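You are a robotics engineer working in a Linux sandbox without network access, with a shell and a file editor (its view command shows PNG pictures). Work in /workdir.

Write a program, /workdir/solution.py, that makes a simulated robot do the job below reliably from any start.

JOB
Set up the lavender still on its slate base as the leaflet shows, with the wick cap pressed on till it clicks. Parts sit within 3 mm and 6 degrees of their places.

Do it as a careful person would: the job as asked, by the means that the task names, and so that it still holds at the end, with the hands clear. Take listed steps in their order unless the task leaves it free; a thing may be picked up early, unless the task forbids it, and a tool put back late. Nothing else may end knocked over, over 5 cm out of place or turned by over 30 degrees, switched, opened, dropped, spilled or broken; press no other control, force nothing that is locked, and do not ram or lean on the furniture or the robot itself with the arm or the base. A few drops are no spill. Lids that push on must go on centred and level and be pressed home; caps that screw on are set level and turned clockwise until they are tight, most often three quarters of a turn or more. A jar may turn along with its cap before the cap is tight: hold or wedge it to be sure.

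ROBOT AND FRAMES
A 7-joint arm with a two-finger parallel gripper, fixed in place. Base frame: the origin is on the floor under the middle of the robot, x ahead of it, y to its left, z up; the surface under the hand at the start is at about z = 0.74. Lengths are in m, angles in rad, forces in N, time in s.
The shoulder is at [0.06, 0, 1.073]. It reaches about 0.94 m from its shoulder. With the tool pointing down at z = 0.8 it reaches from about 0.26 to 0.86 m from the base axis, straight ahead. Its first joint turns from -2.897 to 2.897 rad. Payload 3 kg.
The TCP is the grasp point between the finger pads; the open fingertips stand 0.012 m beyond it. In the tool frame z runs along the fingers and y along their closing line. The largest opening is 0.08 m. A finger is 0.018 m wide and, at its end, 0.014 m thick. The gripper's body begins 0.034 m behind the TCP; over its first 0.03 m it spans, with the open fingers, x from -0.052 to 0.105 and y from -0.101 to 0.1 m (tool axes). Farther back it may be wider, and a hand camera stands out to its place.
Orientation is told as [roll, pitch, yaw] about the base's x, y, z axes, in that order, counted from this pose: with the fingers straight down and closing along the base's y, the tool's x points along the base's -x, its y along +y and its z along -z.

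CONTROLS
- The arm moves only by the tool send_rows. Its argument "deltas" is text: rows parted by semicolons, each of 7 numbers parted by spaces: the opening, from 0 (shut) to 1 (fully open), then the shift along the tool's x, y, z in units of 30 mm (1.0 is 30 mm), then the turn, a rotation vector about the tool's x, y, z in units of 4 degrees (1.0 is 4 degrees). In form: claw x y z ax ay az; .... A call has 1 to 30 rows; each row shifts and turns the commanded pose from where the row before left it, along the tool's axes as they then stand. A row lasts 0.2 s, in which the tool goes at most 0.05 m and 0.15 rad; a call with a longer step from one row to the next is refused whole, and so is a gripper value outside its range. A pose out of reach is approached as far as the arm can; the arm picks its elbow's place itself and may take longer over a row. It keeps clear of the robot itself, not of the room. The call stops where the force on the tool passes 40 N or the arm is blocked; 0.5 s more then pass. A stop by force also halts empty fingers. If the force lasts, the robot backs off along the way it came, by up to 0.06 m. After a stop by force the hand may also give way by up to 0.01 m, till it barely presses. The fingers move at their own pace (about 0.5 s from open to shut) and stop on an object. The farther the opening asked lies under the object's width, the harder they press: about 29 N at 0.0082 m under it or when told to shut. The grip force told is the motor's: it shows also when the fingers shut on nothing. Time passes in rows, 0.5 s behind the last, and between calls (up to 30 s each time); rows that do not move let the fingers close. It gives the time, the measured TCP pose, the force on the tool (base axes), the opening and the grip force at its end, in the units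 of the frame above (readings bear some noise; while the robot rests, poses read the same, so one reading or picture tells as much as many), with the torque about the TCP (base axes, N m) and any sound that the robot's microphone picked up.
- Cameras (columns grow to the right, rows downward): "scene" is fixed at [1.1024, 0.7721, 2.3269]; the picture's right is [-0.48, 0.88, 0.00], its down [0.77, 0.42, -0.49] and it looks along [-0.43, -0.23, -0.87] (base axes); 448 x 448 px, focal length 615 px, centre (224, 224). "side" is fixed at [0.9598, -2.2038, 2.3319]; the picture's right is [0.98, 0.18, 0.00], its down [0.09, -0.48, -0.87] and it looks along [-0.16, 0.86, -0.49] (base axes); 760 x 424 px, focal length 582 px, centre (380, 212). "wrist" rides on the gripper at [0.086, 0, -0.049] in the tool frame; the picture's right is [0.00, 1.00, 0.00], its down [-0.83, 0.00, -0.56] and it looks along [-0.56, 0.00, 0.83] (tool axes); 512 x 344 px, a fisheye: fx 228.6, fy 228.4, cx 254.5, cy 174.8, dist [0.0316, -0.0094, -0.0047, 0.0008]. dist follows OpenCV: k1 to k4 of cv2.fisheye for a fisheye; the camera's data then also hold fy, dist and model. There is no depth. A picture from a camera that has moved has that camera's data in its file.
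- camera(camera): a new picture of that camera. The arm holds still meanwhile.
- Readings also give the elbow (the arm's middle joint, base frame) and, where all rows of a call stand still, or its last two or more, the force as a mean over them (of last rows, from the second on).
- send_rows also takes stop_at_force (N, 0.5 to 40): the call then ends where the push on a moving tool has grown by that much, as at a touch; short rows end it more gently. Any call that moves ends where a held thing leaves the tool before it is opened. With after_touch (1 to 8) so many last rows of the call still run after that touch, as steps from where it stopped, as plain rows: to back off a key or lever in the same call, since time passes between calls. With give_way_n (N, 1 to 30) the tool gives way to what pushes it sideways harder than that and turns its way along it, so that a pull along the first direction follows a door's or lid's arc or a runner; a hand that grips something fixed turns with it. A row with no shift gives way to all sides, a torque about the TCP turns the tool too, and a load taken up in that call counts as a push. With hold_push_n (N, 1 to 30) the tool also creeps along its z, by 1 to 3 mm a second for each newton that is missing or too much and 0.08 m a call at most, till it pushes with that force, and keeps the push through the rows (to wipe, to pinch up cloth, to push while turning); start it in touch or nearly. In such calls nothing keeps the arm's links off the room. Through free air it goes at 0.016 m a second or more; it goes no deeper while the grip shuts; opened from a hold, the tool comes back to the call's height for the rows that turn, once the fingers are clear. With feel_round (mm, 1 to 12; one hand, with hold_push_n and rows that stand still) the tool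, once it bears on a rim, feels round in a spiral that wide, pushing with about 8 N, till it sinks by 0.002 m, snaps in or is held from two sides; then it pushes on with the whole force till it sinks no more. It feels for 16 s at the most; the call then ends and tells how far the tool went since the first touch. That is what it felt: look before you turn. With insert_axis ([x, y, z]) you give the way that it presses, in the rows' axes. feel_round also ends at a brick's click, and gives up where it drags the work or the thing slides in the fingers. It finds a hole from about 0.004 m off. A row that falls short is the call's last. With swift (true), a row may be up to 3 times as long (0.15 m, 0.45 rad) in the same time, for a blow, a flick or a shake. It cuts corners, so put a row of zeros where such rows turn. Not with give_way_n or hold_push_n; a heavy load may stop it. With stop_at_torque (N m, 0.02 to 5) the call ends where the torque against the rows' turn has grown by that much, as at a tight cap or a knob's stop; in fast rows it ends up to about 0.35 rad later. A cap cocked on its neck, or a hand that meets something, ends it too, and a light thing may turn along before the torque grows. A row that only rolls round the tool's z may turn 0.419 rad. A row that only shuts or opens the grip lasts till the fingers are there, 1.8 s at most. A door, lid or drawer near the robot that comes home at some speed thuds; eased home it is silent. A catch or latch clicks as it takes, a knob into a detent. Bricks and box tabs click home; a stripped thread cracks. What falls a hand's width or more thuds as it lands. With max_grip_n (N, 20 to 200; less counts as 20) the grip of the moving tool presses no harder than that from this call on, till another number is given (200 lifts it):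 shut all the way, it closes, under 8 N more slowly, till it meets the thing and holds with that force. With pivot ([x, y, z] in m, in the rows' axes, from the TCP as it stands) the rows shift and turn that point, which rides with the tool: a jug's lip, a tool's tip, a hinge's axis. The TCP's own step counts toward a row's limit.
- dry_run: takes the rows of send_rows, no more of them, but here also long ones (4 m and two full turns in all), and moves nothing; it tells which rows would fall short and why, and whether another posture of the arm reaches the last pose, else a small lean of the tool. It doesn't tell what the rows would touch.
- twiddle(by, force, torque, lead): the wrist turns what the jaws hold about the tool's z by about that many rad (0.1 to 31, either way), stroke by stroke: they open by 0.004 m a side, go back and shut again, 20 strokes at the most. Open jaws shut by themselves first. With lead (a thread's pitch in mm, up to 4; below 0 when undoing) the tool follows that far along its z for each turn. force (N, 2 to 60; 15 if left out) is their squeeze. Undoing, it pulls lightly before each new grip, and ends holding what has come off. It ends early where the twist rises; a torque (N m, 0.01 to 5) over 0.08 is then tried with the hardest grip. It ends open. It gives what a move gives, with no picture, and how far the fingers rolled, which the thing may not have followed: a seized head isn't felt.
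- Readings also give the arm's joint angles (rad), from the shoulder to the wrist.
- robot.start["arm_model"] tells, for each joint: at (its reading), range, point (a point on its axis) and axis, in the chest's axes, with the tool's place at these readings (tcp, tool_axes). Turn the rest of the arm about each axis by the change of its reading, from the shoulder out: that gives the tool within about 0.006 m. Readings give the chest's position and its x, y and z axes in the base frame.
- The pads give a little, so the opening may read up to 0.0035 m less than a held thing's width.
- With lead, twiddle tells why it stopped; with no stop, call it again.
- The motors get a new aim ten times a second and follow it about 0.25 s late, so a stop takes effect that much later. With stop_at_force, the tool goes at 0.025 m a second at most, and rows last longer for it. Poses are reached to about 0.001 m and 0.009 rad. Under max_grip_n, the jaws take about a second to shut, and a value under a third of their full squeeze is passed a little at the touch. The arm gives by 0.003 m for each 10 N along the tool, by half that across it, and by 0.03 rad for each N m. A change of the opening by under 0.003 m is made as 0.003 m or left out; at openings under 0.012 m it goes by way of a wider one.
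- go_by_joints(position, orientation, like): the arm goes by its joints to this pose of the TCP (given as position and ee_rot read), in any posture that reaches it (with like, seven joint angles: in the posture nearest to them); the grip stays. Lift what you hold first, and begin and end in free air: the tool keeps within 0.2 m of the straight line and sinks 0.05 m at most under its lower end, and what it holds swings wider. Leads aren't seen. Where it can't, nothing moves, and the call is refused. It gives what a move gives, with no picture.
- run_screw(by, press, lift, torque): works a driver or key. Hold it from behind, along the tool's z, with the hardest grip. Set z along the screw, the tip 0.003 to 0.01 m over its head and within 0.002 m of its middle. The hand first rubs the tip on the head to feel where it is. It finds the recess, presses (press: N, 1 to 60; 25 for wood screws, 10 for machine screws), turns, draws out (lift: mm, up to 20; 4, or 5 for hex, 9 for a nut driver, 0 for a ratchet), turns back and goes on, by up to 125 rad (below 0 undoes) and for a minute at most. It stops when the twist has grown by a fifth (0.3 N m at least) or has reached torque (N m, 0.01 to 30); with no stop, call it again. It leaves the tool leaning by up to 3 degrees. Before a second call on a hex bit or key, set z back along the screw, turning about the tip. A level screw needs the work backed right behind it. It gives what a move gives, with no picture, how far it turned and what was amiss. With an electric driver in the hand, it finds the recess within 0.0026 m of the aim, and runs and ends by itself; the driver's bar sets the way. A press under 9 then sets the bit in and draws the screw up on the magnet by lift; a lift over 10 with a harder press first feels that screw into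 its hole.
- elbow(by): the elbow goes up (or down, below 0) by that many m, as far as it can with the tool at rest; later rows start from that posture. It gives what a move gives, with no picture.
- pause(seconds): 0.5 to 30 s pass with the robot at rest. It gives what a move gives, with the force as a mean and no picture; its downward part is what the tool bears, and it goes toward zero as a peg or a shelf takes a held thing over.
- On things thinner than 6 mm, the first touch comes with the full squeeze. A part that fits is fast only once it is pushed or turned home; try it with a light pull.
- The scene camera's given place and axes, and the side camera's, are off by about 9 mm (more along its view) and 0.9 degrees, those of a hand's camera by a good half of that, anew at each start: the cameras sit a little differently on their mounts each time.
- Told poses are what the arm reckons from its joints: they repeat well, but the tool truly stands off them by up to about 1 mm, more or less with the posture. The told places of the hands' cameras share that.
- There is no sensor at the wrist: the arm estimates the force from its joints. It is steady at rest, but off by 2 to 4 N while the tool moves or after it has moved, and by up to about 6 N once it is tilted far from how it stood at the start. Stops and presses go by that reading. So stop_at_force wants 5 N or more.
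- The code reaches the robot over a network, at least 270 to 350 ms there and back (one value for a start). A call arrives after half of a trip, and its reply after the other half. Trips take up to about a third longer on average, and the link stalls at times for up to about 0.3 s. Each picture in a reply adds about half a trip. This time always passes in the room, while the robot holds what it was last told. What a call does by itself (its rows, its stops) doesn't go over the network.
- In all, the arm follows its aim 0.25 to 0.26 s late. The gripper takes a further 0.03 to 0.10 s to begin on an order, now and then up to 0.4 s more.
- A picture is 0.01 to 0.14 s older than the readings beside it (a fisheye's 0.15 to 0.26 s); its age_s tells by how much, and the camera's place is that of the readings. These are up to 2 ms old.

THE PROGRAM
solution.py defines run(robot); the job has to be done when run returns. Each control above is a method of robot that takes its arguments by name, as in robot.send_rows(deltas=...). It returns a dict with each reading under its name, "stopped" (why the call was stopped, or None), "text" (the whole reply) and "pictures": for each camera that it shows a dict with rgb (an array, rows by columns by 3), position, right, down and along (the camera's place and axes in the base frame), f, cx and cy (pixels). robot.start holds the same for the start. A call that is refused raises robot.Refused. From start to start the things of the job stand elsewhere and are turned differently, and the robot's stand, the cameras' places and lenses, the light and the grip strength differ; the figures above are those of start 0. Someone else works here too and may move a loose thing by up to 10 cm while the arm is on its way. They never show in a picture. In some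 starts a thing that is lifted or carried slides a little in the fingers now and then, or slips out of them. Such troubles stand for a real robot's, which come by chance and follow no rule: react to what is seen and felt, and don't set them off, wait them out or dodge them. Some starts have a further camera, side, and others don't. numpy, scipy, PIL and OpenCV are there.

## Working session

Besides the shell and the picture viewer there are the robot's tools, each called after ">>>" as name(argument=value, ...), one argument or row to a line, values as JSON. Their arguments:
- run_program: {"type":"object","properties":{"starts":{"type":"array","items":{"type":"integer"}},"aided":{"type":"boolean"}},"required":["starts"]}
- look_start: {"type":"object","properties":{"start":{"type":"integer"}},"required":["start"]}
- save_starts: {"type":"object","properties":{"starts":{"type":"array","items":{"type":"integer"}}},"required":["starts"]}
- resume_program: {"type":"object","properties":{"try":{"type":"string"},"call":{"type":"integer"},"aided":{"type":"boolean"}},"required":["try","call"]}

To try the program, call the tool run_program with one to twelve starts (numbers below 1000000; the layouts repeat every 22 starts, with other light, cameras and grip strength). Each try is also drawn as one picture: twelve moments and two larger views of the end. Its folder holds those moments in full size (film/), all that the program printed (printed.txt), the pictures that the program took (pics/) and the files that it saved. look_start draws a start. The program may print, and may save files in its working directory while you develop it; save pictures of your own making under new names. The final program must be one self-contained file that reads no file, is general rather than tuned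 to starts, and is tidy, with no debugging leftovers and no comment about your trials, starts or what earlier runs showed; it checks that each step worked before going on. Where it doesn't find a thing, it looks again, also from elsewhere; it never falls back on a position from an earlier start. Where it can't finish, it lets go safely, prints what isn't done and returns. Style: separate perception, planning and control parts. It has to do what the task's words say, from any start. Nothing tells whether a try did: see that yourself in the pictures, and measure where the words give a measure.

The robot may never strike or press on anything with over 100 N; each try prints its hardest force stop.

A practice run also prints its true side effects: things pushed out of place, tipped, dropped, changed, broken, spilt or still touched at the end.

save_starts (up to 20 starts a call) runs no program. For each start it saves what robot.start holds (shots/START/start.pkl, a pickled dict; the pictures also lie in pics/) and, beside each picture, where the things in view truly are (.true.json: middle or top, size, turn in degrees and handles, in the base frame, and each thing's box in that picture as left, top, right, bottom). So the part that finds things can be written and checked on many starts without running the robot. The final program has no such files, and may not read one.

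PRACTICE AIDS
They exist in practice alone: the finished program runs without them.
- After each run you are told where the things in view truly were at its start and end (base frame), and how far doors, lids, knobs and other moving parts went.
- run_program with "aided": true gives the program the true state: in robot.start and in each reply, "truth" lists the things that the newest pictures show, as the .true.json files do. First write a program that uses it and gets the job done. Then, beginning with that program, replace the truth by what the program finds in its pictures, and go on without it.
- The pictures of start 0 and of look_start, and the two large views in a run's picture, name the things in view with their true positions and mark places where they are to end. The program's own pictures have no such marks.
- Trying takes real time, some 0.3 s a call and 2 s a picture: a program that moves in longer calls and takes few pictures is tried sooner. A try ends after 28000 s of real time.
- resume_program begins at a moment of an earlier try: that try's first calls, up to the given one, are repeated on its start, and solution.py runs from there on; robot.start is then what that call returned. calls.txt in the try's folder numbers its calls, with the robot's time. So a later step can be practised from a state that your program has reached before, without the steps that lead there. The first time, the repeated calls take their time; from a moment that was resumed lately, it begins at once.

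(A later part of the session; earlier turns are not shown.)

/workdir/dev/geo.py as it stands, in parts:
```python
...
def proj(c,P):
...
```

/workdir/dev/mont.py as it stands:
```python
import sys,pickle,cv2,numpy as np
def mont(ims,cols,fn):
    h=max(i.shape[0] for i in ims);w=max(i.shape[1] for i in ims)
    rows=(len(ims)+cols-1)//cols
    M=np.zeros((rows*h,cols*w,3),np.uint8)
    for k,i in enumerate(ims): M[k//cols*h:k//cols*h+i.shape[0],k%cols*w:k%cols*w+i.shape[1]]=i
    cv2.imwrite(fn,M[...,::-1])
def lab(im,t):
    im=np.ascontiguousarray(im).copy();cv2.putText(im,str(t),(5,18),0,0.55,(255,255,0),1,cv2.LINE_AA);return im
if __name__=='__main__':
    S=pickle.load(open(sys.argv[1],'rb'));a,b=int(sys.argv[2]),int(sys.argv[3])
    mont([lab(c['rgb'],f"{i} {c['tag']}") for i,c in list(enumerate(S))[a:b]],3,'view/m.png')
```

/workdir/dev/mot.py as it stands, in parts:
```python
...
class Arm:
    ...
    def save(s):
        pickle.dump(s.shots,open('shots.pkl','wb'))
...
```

>>> run_program(
  starts=[0],
  aided=true,
)

```text
start 0: the program ran to its end; ended at 286 s after 152 calls; force stops 0; side effects: none; picture: runs/005_start0/film.png
truly, at the start (base frame, m): slate base middle [0.445, 0.445, 0.751], turned -45.0 degrees; iron leg middle [0.066, 0.529, 0.785], turned -40.0 degrees; iron leg middle [0.097, 0.503, 0.785], turned -40.0 degrees; iron leg middle [0.128, 0.478, 0.785], turned -40.0 degrees; iron leg middle [0.094, 0.563, 0.785], turned -40.0 degrees; iron leg middle [0.125, 0.537, 0.785], turned -40.0 degrees; iron leg middle [0.156, 0.512, 0.785], turned -40.0 degrees; trivet ring middle [0.57, 0.557, 0.747], turned -56.0 degrees; trivet ring middle [0.167, 0.676, 0.747], turned -53.0 degrees; spirit burner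 middle [0.347, 0.274, 0.755], turned -140.0 degrees; small beaker middle [0.275, 0.413, 0.761], turned -58.0 degrees; copper boiler middle [0.595, 0.241, 0.777], turned -44.0 degrees; copper column middle [0.443, 0.265, 0.766], turned -130.0 degrees; lavender cartridge middle [0.382, 0.338, 0.753], turned -99.0 degrees; onion head middle [0.773, 0.174, 0.77], turned -69.0 degrees; cooling bucket middle [0.562, 0.043, 0.775], turned 105.0 degrees
truly, at the end (base frame, m): slate base middle [0.445, 0.445, 0.751], turned -45.0 degrees; iron leg middle [0.066, 0.529, 0.785], turned -40.0 degrees; iron leg middle [0.097, 0.503, 0.785], turned -40.0 degrees; iron leg middle [0.128, 0.478, 0.785], turned -40.0 degrees; iron leg middle [0.094, 0.563, 0.785], turned -40.0 degrees; iron leg middle [0.125, 0.537, 0.785], turned -40.0 degrees; iron leg middle [0.156, 0.512, 0.785], turned -40.0 degrees; trivet ring middle [0.57, 0.557, 0.747], turned -56.0 degrees; trivet ring middle [0.167, 0.676, 0.747], turned -53.0 degrees; spirit burner middle [0.347, 0.274, 0.755], turned -140.0 degrees; small beaker middle [0.275, 0.413, 0.761], turned -58.0 degrees; copper boiler middle [0.595, 0.241, 0.777], turned -44.0 degrees; copper column middle [0.447, 0.265, 0.766], turned -130.0 degrees; lavender cartridge middle [0.382, 0.338, 0.753], turned -99.0 degrees; onion head middle [0.773, 0.174, 0.77], turned -69.0 degrees; cooling bucket middle [0.562, 0.043, 0.775], turned 105.0 degrees
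 -0.2  0.5] [-0.06  0.13 -0.11] F [-0.4, -2.3, 0.3] w 0.08 0.1 j [0.129, 0.826, 0.403, 1.396, -0.342, 1.031, 0.178] t 246.7
go [0.6516 0.2699 0.87  ] err [-0.2 -0.1  0.1] [ 0.11  0.23 -0.27] F [1.3, -3.4, 0.1] w 0.08 0.1 j [0.398, 0.524, -0.084, 2.142, -0.698, -0.141, 0.639] t 249.6
go [0.722 0.302 0.97 ] err [-0.7  0.9  0.6] [-0.21 -0.22 -0.06] F [-1.7, -0.7, 0.5] w 0.08 0.0 j [0.106, 0.705, 0.449, 1.363, -0.319, 1.143, 0.164] t 252.2
go [0.773 0.174 0.97 ] err [ 0.5 -0.4 -0.5] [ 0.31 -0.04  0.38] F [-0.8, -1.1, -0.6] w 0.08 0.0 j [-0.03, 0.719, 0.375, 1.323, -0.264, 1.148, 0.124] t 253.9
go [0.8125 0.1836 0.8526] err [-22.4  -6.5  65.9] [  4.21 -17.79  -0.09] F [-0.7, -2.1, -0.9] w 0.08 0.1 j [0.161, 1.237, 0.293, 0.457, -0.265, 1.71, 0.051] t 255.8
go [0.7671 0.1726 0.8618] err [-1.1  0.2 -0.3] [0.08 0.4  0.2 ] F [-0.6, -1.3, -1.1] w 0.08 0.1 j [-0.019, 0.859, 0.354, 1.358, -0.311, 1.025, 0.152] t 258.3
go [0.6978 0.1556 0.87  ] err [ 0.1  0.5 -0.6] [ 0.11 -0.45 -0.25] F [-0.4, -2.9, 0.6] w 0.08 0.1 j [0.23, 0.538, -0.093, 2.133, -0.609, -0.15, 0.56] t 261.0
go [0.773 0.174 0.97 ] err [ 0.3  0.6 -1.1] [-0.4   0.43  0.38] F [-1.6, -0.9, -1.4] w 0.08 0.1 j [-0.03, 0.728, 0.386, 1.307, -0.281, 1.168, 0.133] t 263.7
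go [0.562 0.043 0.97 ] err [-0.5  0.3 -0.8] [ 0.22 -0.56 -0.08] F [0.8, -1.4, 0.3] w 0.08 0.1 j [-0.302, 0.003, 0.387, 2.354, 0.002, 0.775, 0.0] t 266.0
go [0.6025 0.0465 0.8576] err [-0.3  0.4  0.8] [-0.24  0.55 -0.07] F [-0.7, -0.7, -0.1] w 0.08 0.1 j [-0.215, 0.639, 0.349, 1.724, -0.187, 1.396, 0.134] t 268.0
go [0.5559 0.0425 0.8668] err [-0.1 -0.7 -0.7] [ 0.12 -0.02 -0.03] F [-0.7, -1.7, -1.1] w 0.08 0.0 j [-0.316, 0.239, 0.386, 2.379, -0.161, 0.586, 0.112] t 270.5
go [0.562 0.043 0.95 ] err [ 0.1 -0.1  0.6] [ 0.12 -0.11  0.09] F [-1.7, -2.8, 0.2] w 0.08 0.0 j [-0.452, 0.049, 0.538, 2.36, -0.035, 0.74, -1.475] t 274.6
go [0.562 0.043 0.95 ] err [0.4 0.9 0.8] [ 0.11 -0.01  0.03] F [-0.8, -1.5, -0.7] w 0.08 0.2 j [-0.469, 0.051, 0.555, 2.358, -0.035, 0.742, -2.974] t 278.1
go [0.6393 0.0387 0.87  ] err [ 0.4 -1.   0.5] [-0.34 -0.03 -0.26] F [-2.0, -2.1, 0.7] w 0.08 0.0 j [-0.349, 0.777, 0.508, 1.517, -0.244, 1.524, -2.857] t 280.0
go [0.562 0.043 0.95 ] err [-1.2 -0.5 -0.6] [ 0.16 -0.12 -0.2 ] F [-1.7, -1.1, -0.7] w 0.08 0.0 j [-0.578, 0.051, 0.661, 2.365, -0.042, 0.733, -2.969] t 282.6
go [0.562 0.043 0.95 ] err [ 0.7  0.3 -0.3] [-0.    0.17 -0.03] F [-1.0, -2.9, -0.5] w 0.08 0.2 j [-0.49, 0.056, 0.576, 2.354, -0.045, 0.744, -1.466] t 286.1
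```

```bash
cd /workdir && python3 - <<'EOF'
import sys;sys.path.insert(0,'dev')
from mont import *
S=pickle.load(open('runs/005_start0/shots.pkl','rb'))
print([(i,c['tag']) for i,c in enumerate(S)])
def crop(c,i,w=100,k=2.6):
    im=c['rgb'][175-w:175+w,254-w:254+w]
    return lab(cv2.resize(im,(510,510),interpolation=cv2.INTER_CUBIC),f"{i} {c['tag']}")
mont([crop(S[i],i,60) for i in range(12,24)],3,'view/m1.png')
mont([crop(S[i],i,130) for i in range(24,36)],3,'view/m2.png')
mont([crop(S[i],i,100) for i in range(36,51)],3,'view/m3.png')
EOF
```

```text
[(0, 'slate'), (1, 'slate'), (2, 'slate'), (3, 'slate'), (4, 'slate'), (5, 'slate'), (6, 'slate'), (7, 'slate'), (8, 'slate'), (9, 'slate'), (10, 'slate'), (11, 'slate'), (12, 'burner'), (13, 'burner'), (14, 'burner'), (15, 'cart'), (16, 'cart'), (17, 'cart'), (18, 'beaker'), (19, 'beaker'), (20, 'beaker'), (21, 'cap'), (22, 'cap'), (23, 'cap'), (24, 'legs'), (25, 'legs'), (26, 'legs'), (27, 'ring'), (28, 'ring'), (29, 'ring'), (30, 'pipe'), (31, 'pipe'), (32, 'pipe'), (33, 'ring'), (34, 'ring'), (35, 'ring'), (36, 'column'), (37, 'column'), (38, 'column'), (39, 'boiler'), (40, 'boiler'), (41, 'boiler'), (42, 'coil'), (43, 'coil'), (44, 'coil'), (45, 'head'), (46, 'head'), (47, 'head'), (48, 'bucket'), (49, 'bucket'), (50, 'bucket')]
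```

View /workdir/view/m1.png

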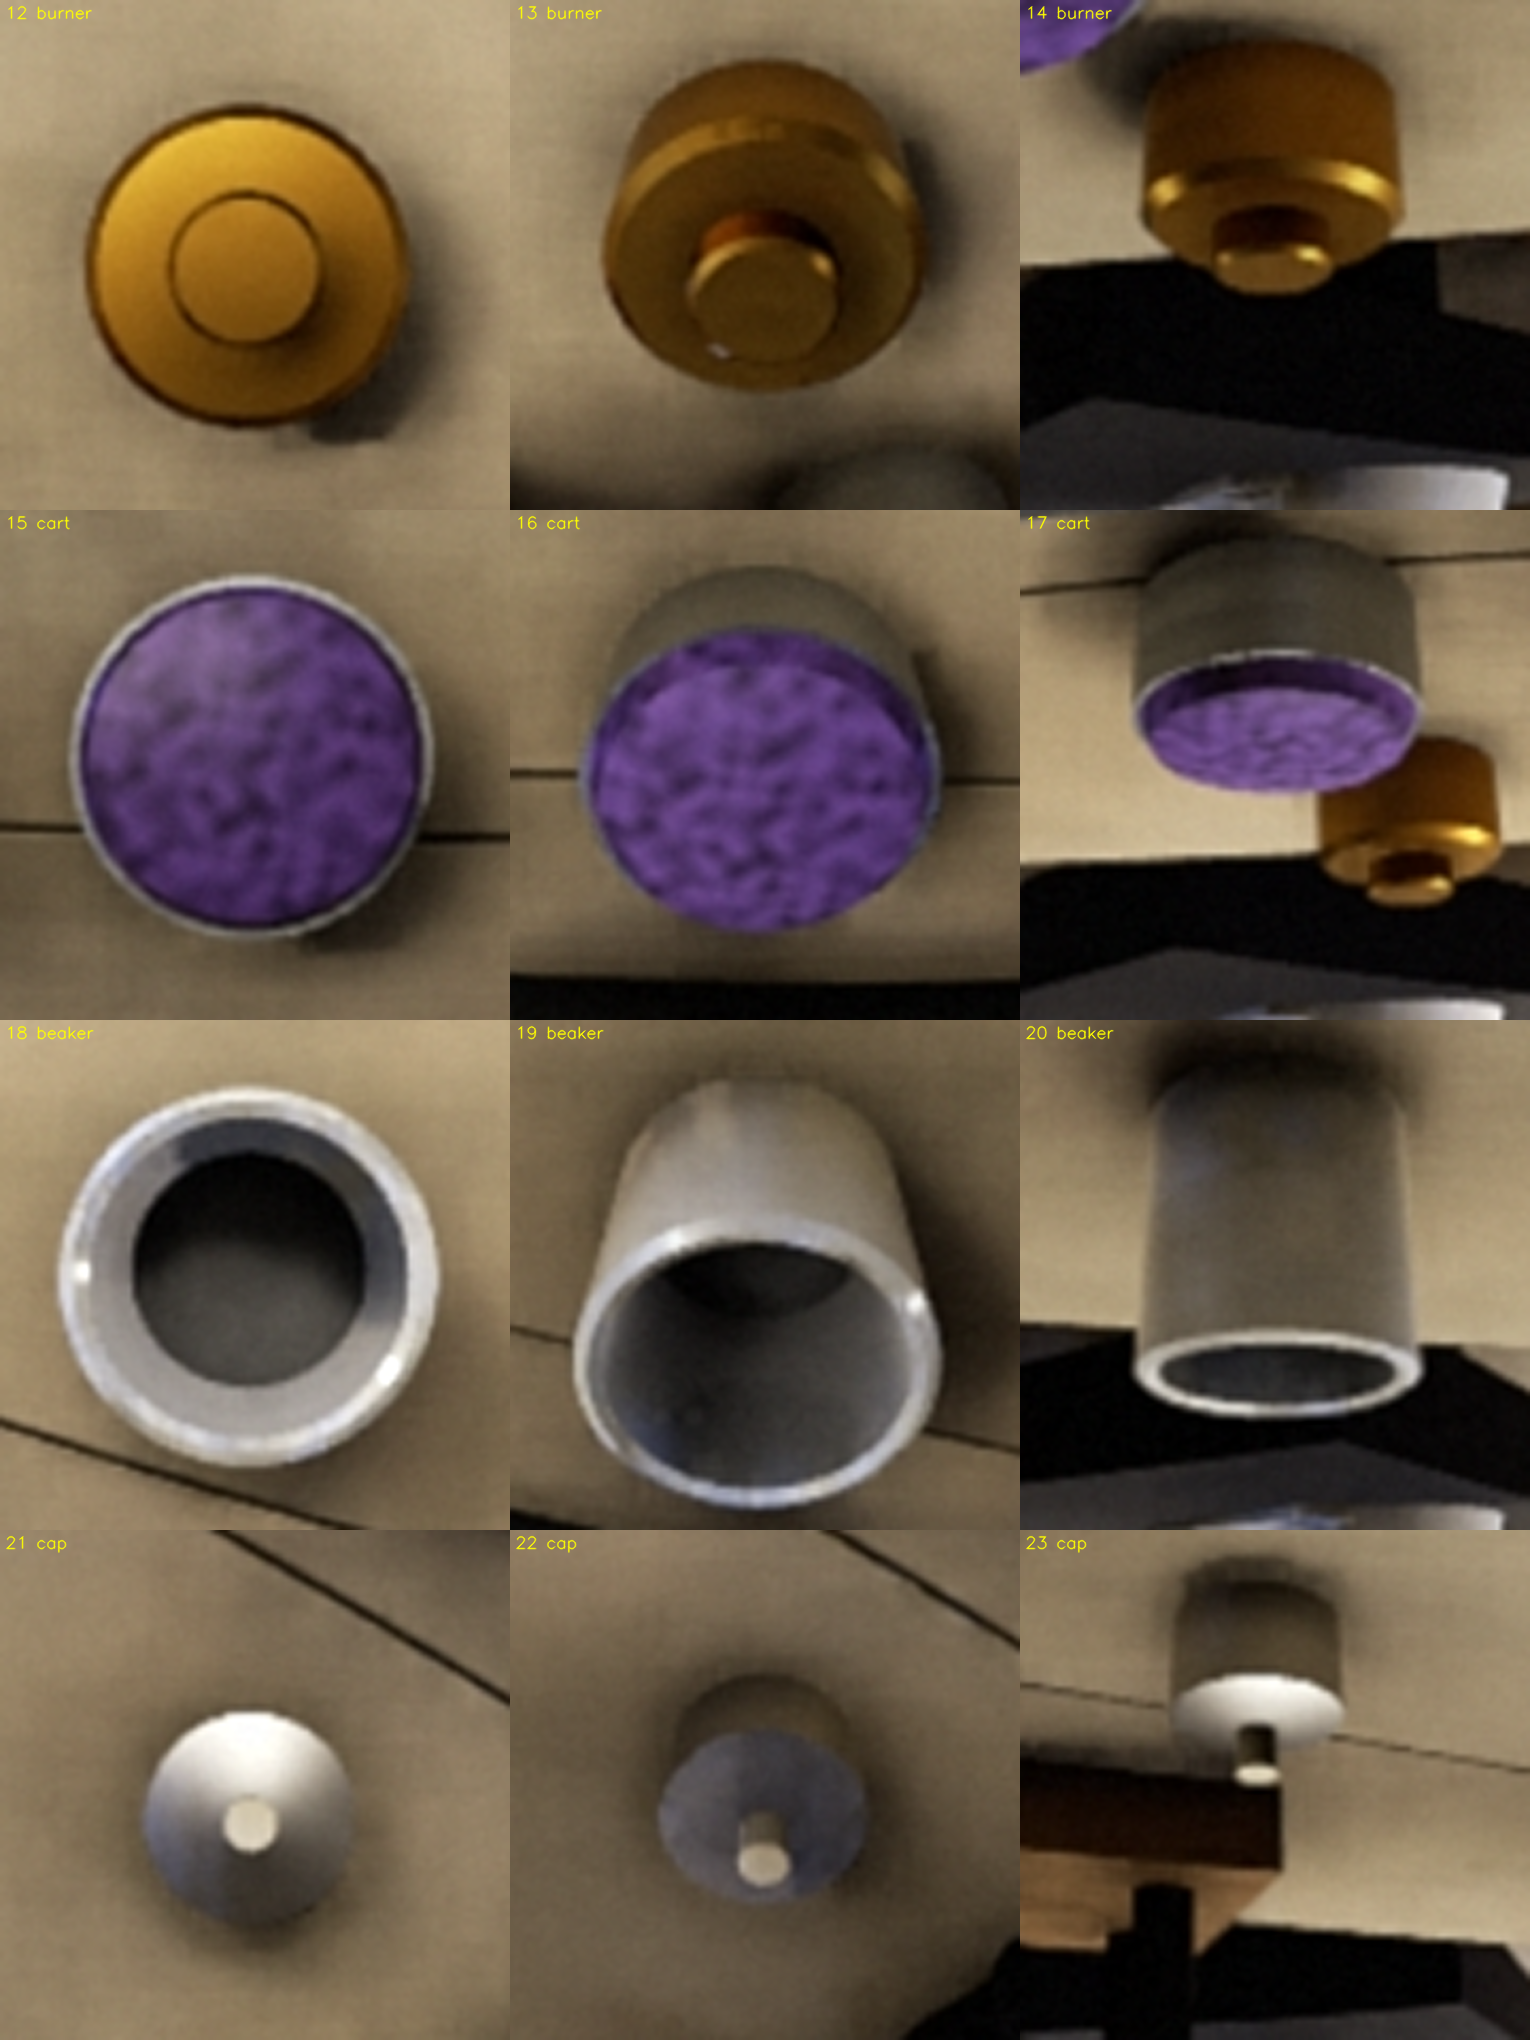

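View /workdir/view/m2.png

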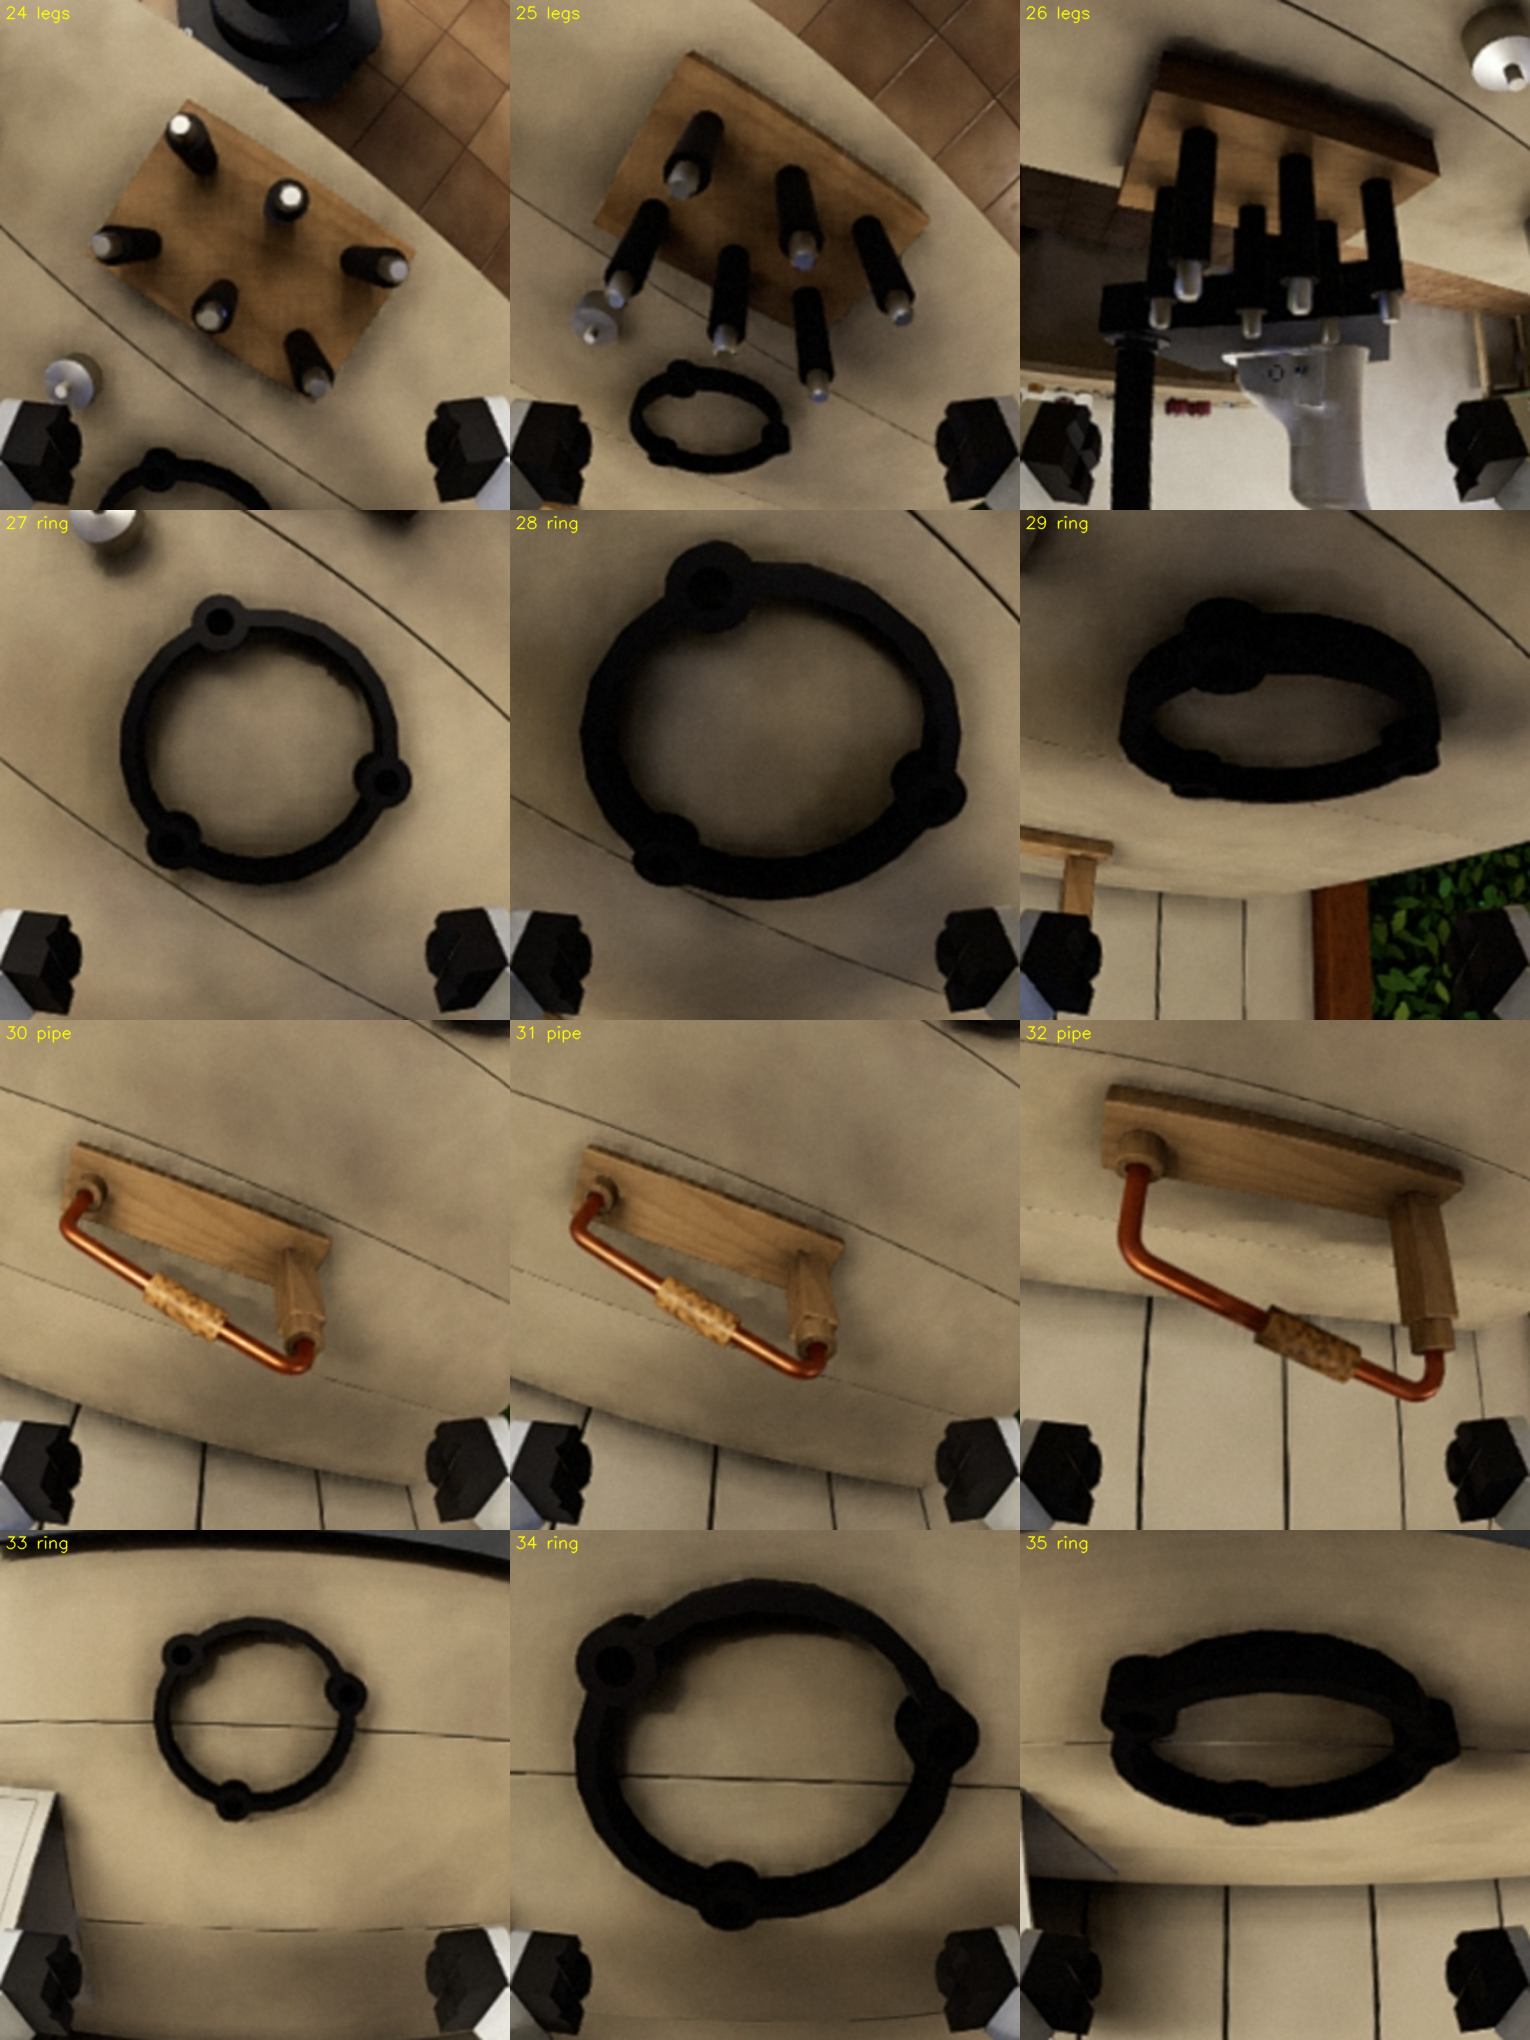

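View /workdir/view/m3.png

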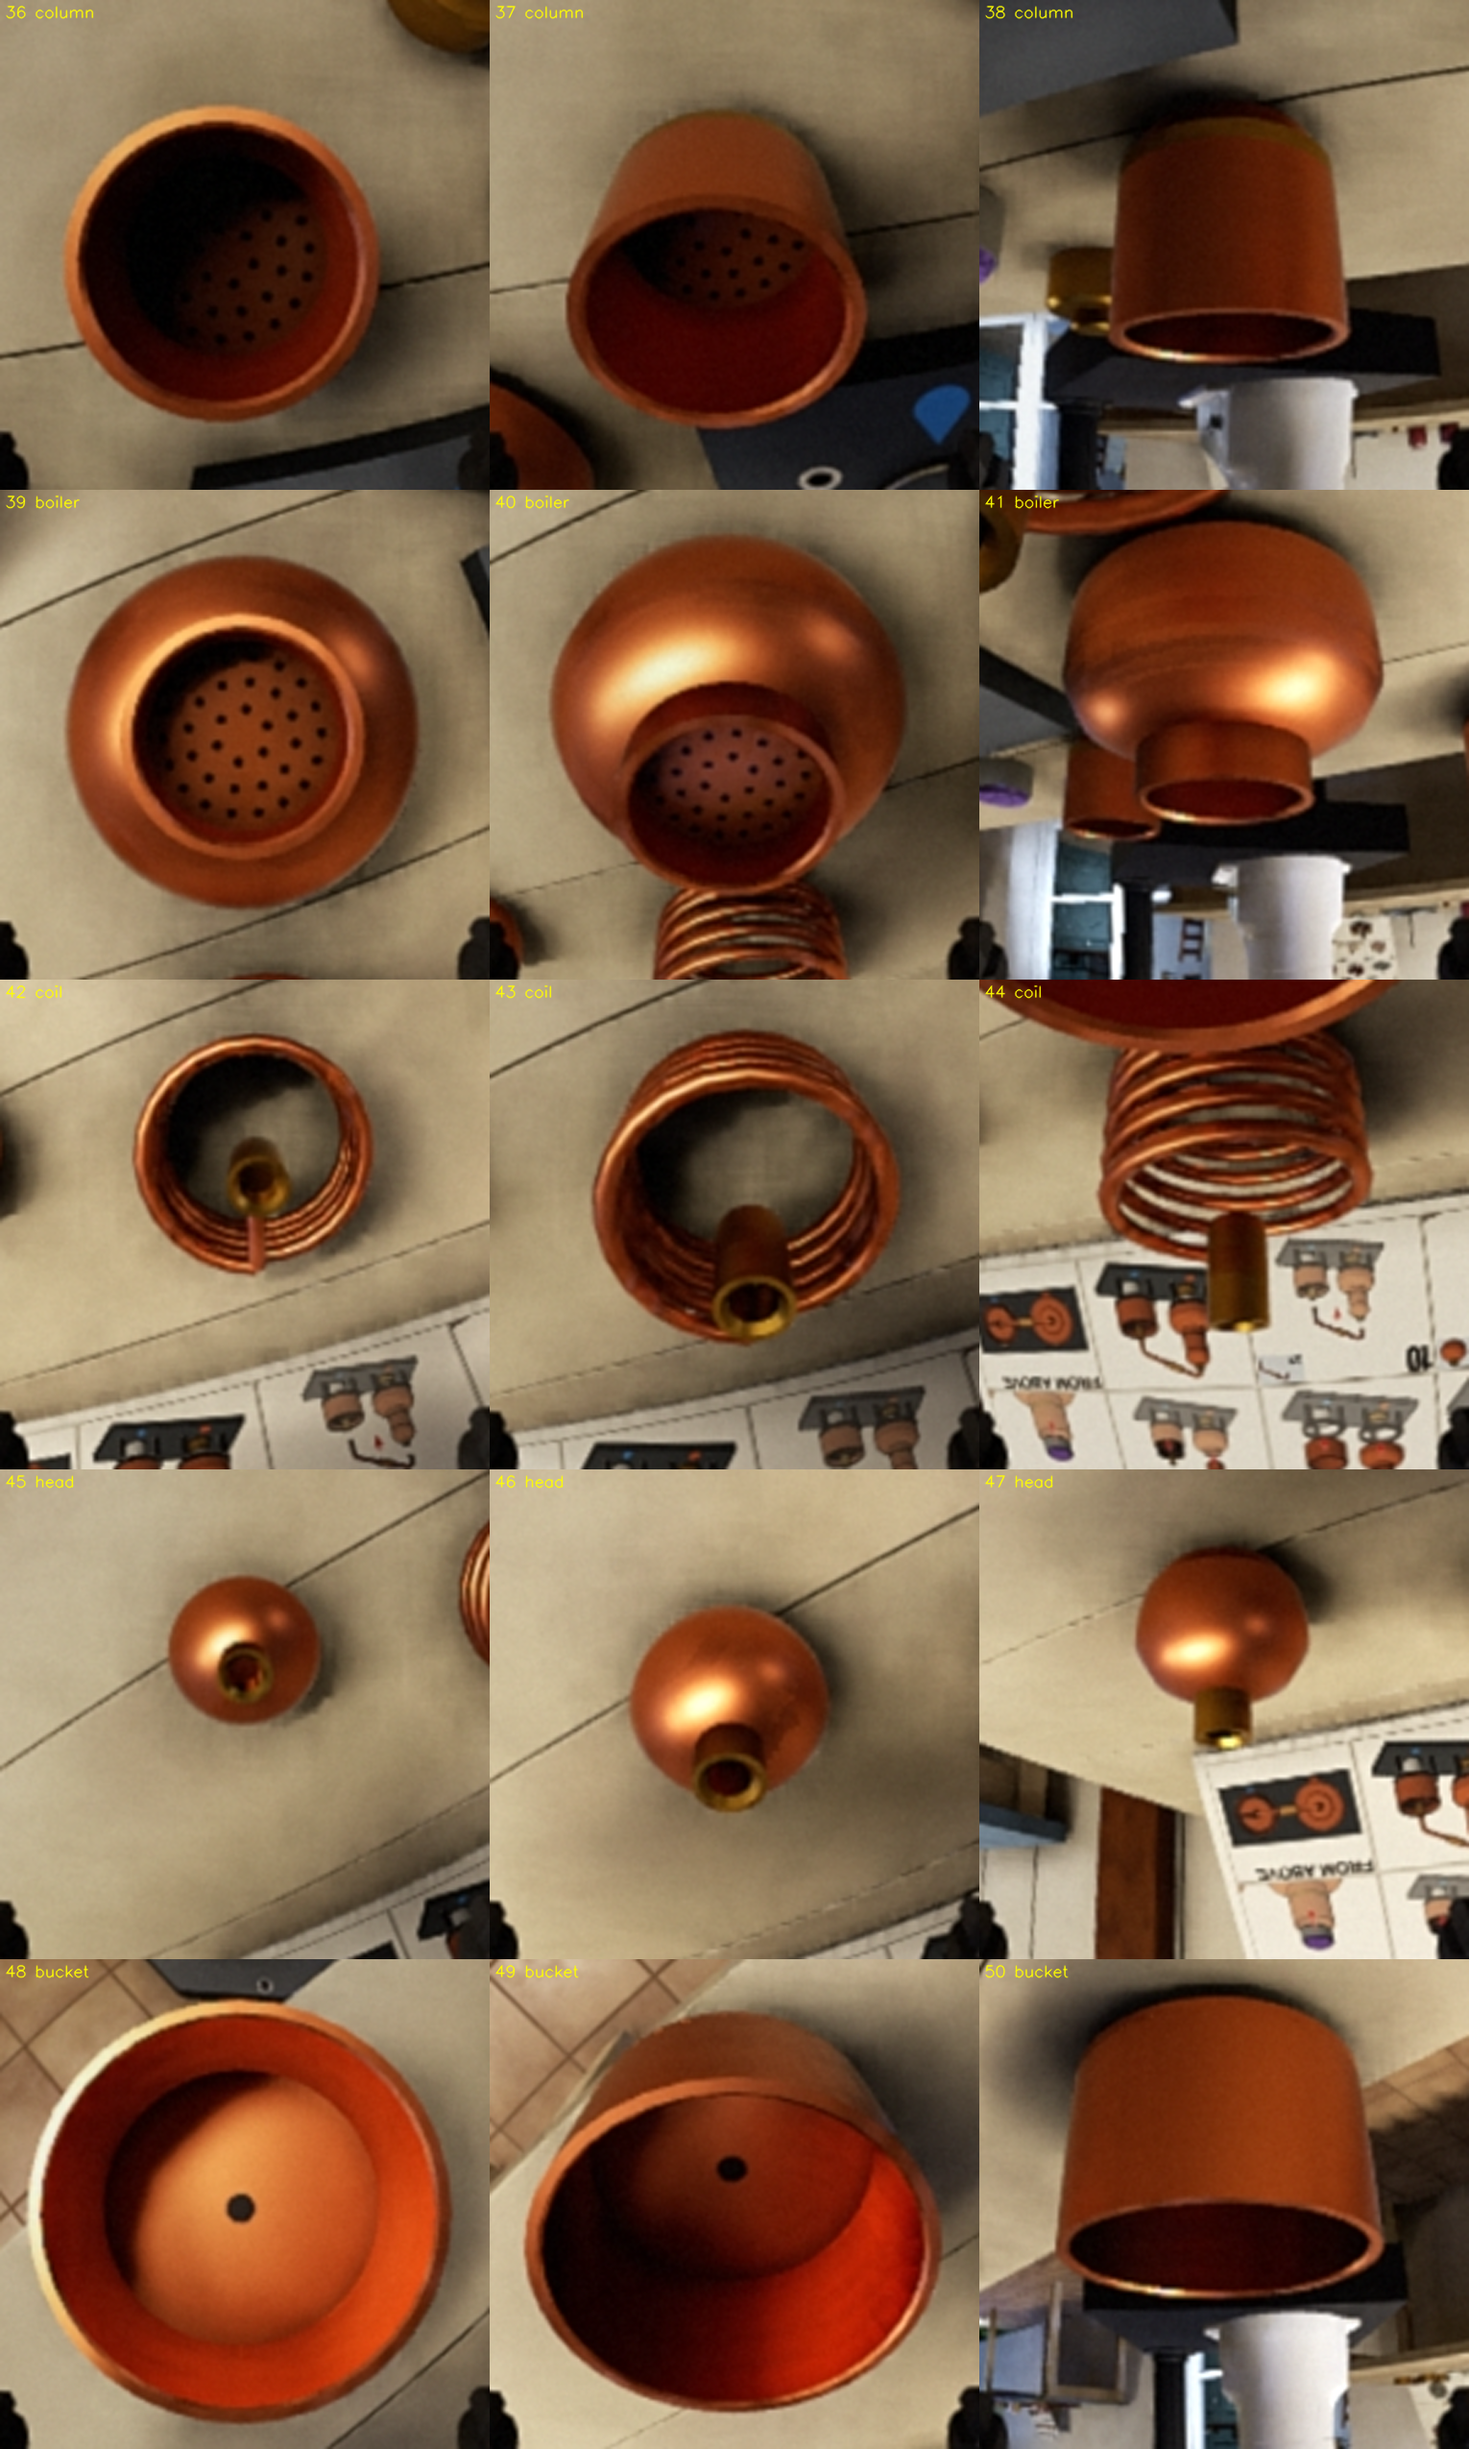

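```bash
cd /workdir && cat > dev/cal0.py <<'EOF'
import sys;sys.path.insert(0,'dev')
from geo import *
from mont import *
from scipy.optimize import least_squares
from scipy.ndimage import map_coordinates
np.set_printoptions(precision=4,suppress=True,linewidth=160)
def corr(c,x):
    c=dict(c);M=np.array([c['right'],c['down'],c['along']],float)
    M=Rot.from_matrix(M).as_matrix()
    c['position']=np.array(c['position'])+x[:3]@M
    c['right'],c['down'],c['along']=Rot.from_rotvec(x[3:6]).as_matrix()@M
    return c
def rect(c,o,yaw,z,w,h,res):
    X,Y=np.meshgrid(np.arange(-w/2,w/2,res),np.arange(h/2,-h/2,-res))
    P=np.stack([o[0]+X*np.cos(yaw)-Y*np.sin(yaw),o[1]+X*np.sin(yaw)+Y*np.cos(yaw),z+0*X],-1)
    m=proj(c,P).astype(np.float32)
    return cv2.remap(c['rgb'],m[...,0],m[...,1],cv2.INTER_CUBIC)
if __name__=='__main__':
    S=pickle.load(open('runs/005_start0/shots.pkl','rb'))
    mont([rect(S[i],[0.445,0.445],-np.pi/4,0.759,0.32,0.16,0.0002) for i in (1,)],1,'view/m.png')
EOF
python3 dev/cal0.py
```

```text
(no output)
```

View /workdir/view/m.png

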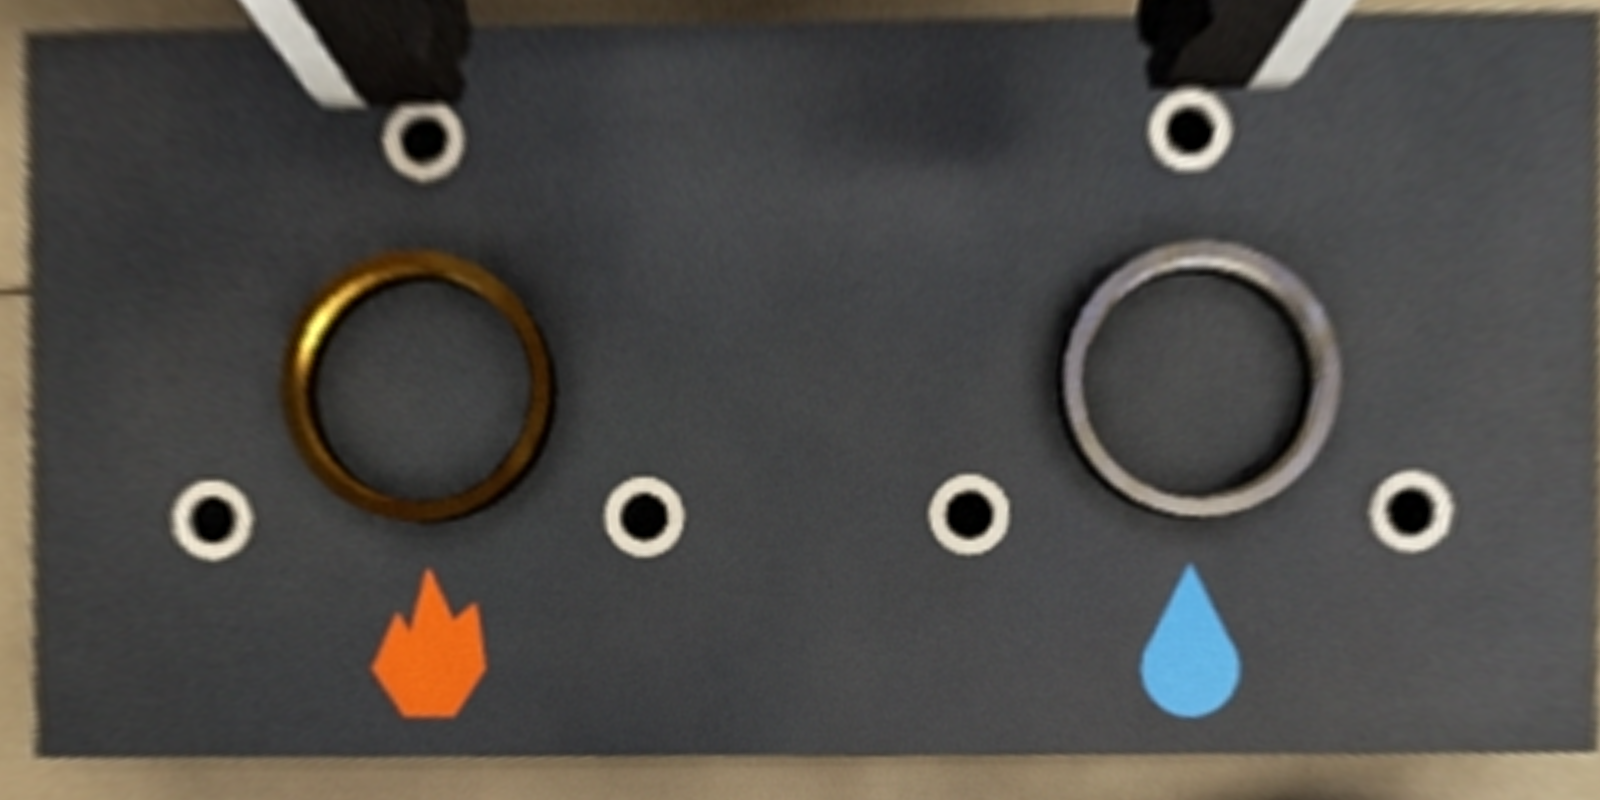

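```bash
cd /workdir && cat > dev/cal1.py <<'EOF'
import sys;sys.path.insert(0,'dev')
from cal0 import *
S=pickle.load(open('runs/005_start0/shots.pkl','rb'))[:12]
def holes(o,yaw,z,d=0.073,r=0.048):
    L=np.array([[s*d+r*np.cos(a),r*np.sin(a)] for s in(-1,1) for a in np.radians([90,210,330])])
    c,s=np.cos(yaw),np.sin(yaw)
    return np.c_[o+L@np.array([[c,s],[-s,c]]),np.full(6,z)]
def samp(c,P):
    m=proj(c,P);g=c['rgb'].astype(float).mean(2)
    return map_coordinates(g,[m[...,1],m[...,0]],order=3,mode='nearest')
def findhole(c,P):
    res=0.0004
    X,Y=np.meshgrid(np.arange(-45,46)*res,np.arange(-45,46)*res)
    im=samp(c,P+np.stack([X,Y,0*X],-1)).astype(np.float32)
    r=np.hypot(X,Y)[20:-20,20:-20]
    T=((r>0.0042)&(r<0.0077)).astype(np.float32)
    m=cv2.matchTemplate(im,T,cv2.TM_CCOEFF_NORMED);j,i=np.unravel_index(m.argmax(),m.shape)
    if m.max()<0.7: return None
    Q=P+np.array([i-20,j-20,0])*res
    a=np.linspace(0,2*np.pi,32,endpoint=False);D=np.c_[np.cos(a),np.sin(a),0*a]
    for _ in range(3):
        rr=np.arange(0.006,0.0105,0.0001)
        v=samp(c,Q+D[:,None]*rr[None,:,None]);g=np.maximum(-np.diff(v,axis=1),0)**3
        e=(g*(rr[1:]-0.00005)).sum(1)/(g.sum(1)+1e-9)
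        A=np.c_[D[:,:2],np.ones(32)];s=np.linalg.lstsq(A,e,rcond=None)[0];Q=Q+[s[0],s[1],0]
    if (A@s-e).std()>0.0003: return None
    return proj(c,Q),s[2]
x=np.zeros(6);H=holes(np.array([0.446,0.445]),-np.pi/4,0.757)
for it in range(3):
    obs=[]
    for i,c in enumerate(S):
        for k in range(6):
            px=proj(corr(c,x),H[k])
            if not(10<px[0]<502 and 10<px[1]<334): continue
            f=findhole(corr(c,x),H[k])
            if f: obs.append((i,k,f[0],f[1]))
    def res(p):
        C=[corr(c,p[:6]) for c in S];Hh=p[6:].reshape(6,3)
        return np.concatenate([proj(C[i],Hh[k])-px for i,k,px,_ in obs])
    s=least_squares(res,np.r_[x,H.ravel()],x_scale=1e-3);x=s.x[:6];H=s.x[6:].reshape(6,3)
    print(len(obs),s.fun.std(),x,np.mean([o[3] for o in obs]))
print(H)
R=s.fun.reshape(-1,2)
for i in range(12): 
    m=[o[0]==i for o in obs];print(i,sum(m),R[m].mean(0),R[m].std(0))
print(np.linalg.norm(H[:3].mean(0)-H[3:].mean(0)),[np.linalg.norm(H[k]-H[k//3*3:k//3*3+3].mean(0)) for k in range(6)],H.mean(0))
c=corr(S[2],x)
print('cam in tool',(c['position']-S[2]['tcp'])@S[2]['R'],np.array([c['right'],c['down'],c['along']])@S[2]['R'])
np.save('dev/x0.npy',x)
for c in S: print(((np.array(c['position'])-c['tcp'])@c['R']*1000).round(2), np.degrees(Rot.from_matrix(np.array([c['right'],c['down'],c['along']])@c['R']@np.array([[0,1,0],[-0.8265,0,-0.563],[-0.563,0,0.8265]]).T).as_rotvec()).round(3))
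EOF
python3 dev/cal1.py
```

```text
64 0.19360315928282615 [ 0.0006  0.0006  0.0076 -0.0054 -0.0067 -0.0095] 0.00800696267309657
66 0.19878822578319824 [ 0.0006  0.0006  0.0075 -0.0056 -0.0066 -0.0089] 0.007634796165490065
66 0.19879953963533586 [ 0.0006  0.0006  0.0075 -0.0056 -0.0066 -0.0089] 0.007638625167225398
[[0.4291 0.5322 0.7584]
 [0.3489 0.5108 0.7583]
 [0.4076 0.452  0.7583]
 [0.5313 0.4296 0.7585]
 [0.4511 0.4083 0.7584]
 [0.5097 0.3497 0.7586]]
0 6 [-0.2114 -0.2029] [0.0713 0.0952]
1 6 [0.0864 0.0632] [0.0559 0.1357]
2 6 [0.2998 0.0556] [0.0504 0.0594]
3 6 [-0.3685 -0.0821] [0.0868 0.054 ]
4 3 [-0.0266 -0.2951] [0.032  0.0438]
5 6 [ 0.035 -0.117] [0.0652 0.1249]
6 6 [-0.0525  0.068 ] [0.1629 0.0652]
7 5 [-0.1309  0.3143] [0.1055 0.107 ]
8 6 [0.0603 0.0355] [0.0376 0.0555]
9 6 [-0.038 -0.016] [0.1314 0.1127]
10 4 [ 0.4584 -0.0823] [0.1977 0.1088]
11 6 [0.0076 0.1492] [0.0555 0.0755]
0.14467941825460207 [np.float64(0.0479018697096185), np.float64(0.04789403380516601), np.float64(0.04794530426265772), np.float64(0.047861567053886896), np.float64(0.047893264301538147), np.float64(0.04779465740159899)] [0.4463 0.4471 0.7584]
cam in tool [ 0.0794  0.0015 -0.0436] [[-0.0035  1.     -0.0082]
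 [-0.8307 -0.0075 -0.5567]
 [-0.5567  0.0049  0.8307]]
[ 84.93   0.74 -49.35] [-0.002  0.204 -0.025]
[ 84.88   0.63 -49.17] [0.061 0.108 0.072]
[ 84.07   0.84 -49.4 ] [-0.114  0.1    0.08 ]
[ 84.8    0.72 -48.84] [0.109 0.08  0.006]
[ 86.75   1.51 -49.27] [ 0.006 -0.039  0.116]
[ 87.12   1.92 -48.36] [0.077 0.009 0.054]
[ 84.66   1.3  -50.2 ] [-0.016  0.106 -0.092]
[ 85.63  -1.74 -49.  ] [-0.123 -0.03  -0.203]
[ 85.04  -1.94 -49.89] [-0.163 -0.018  0.014]
[ 87.58  -0.47 -49.26] [-0.105 -0.007 -0.236]
[ 87.49  -0.98 -49.92] [-0.021 -0.109 -0.161]
[ 85.14  -2.43 -49.56] [-0.362 -0.189  0.051]
```

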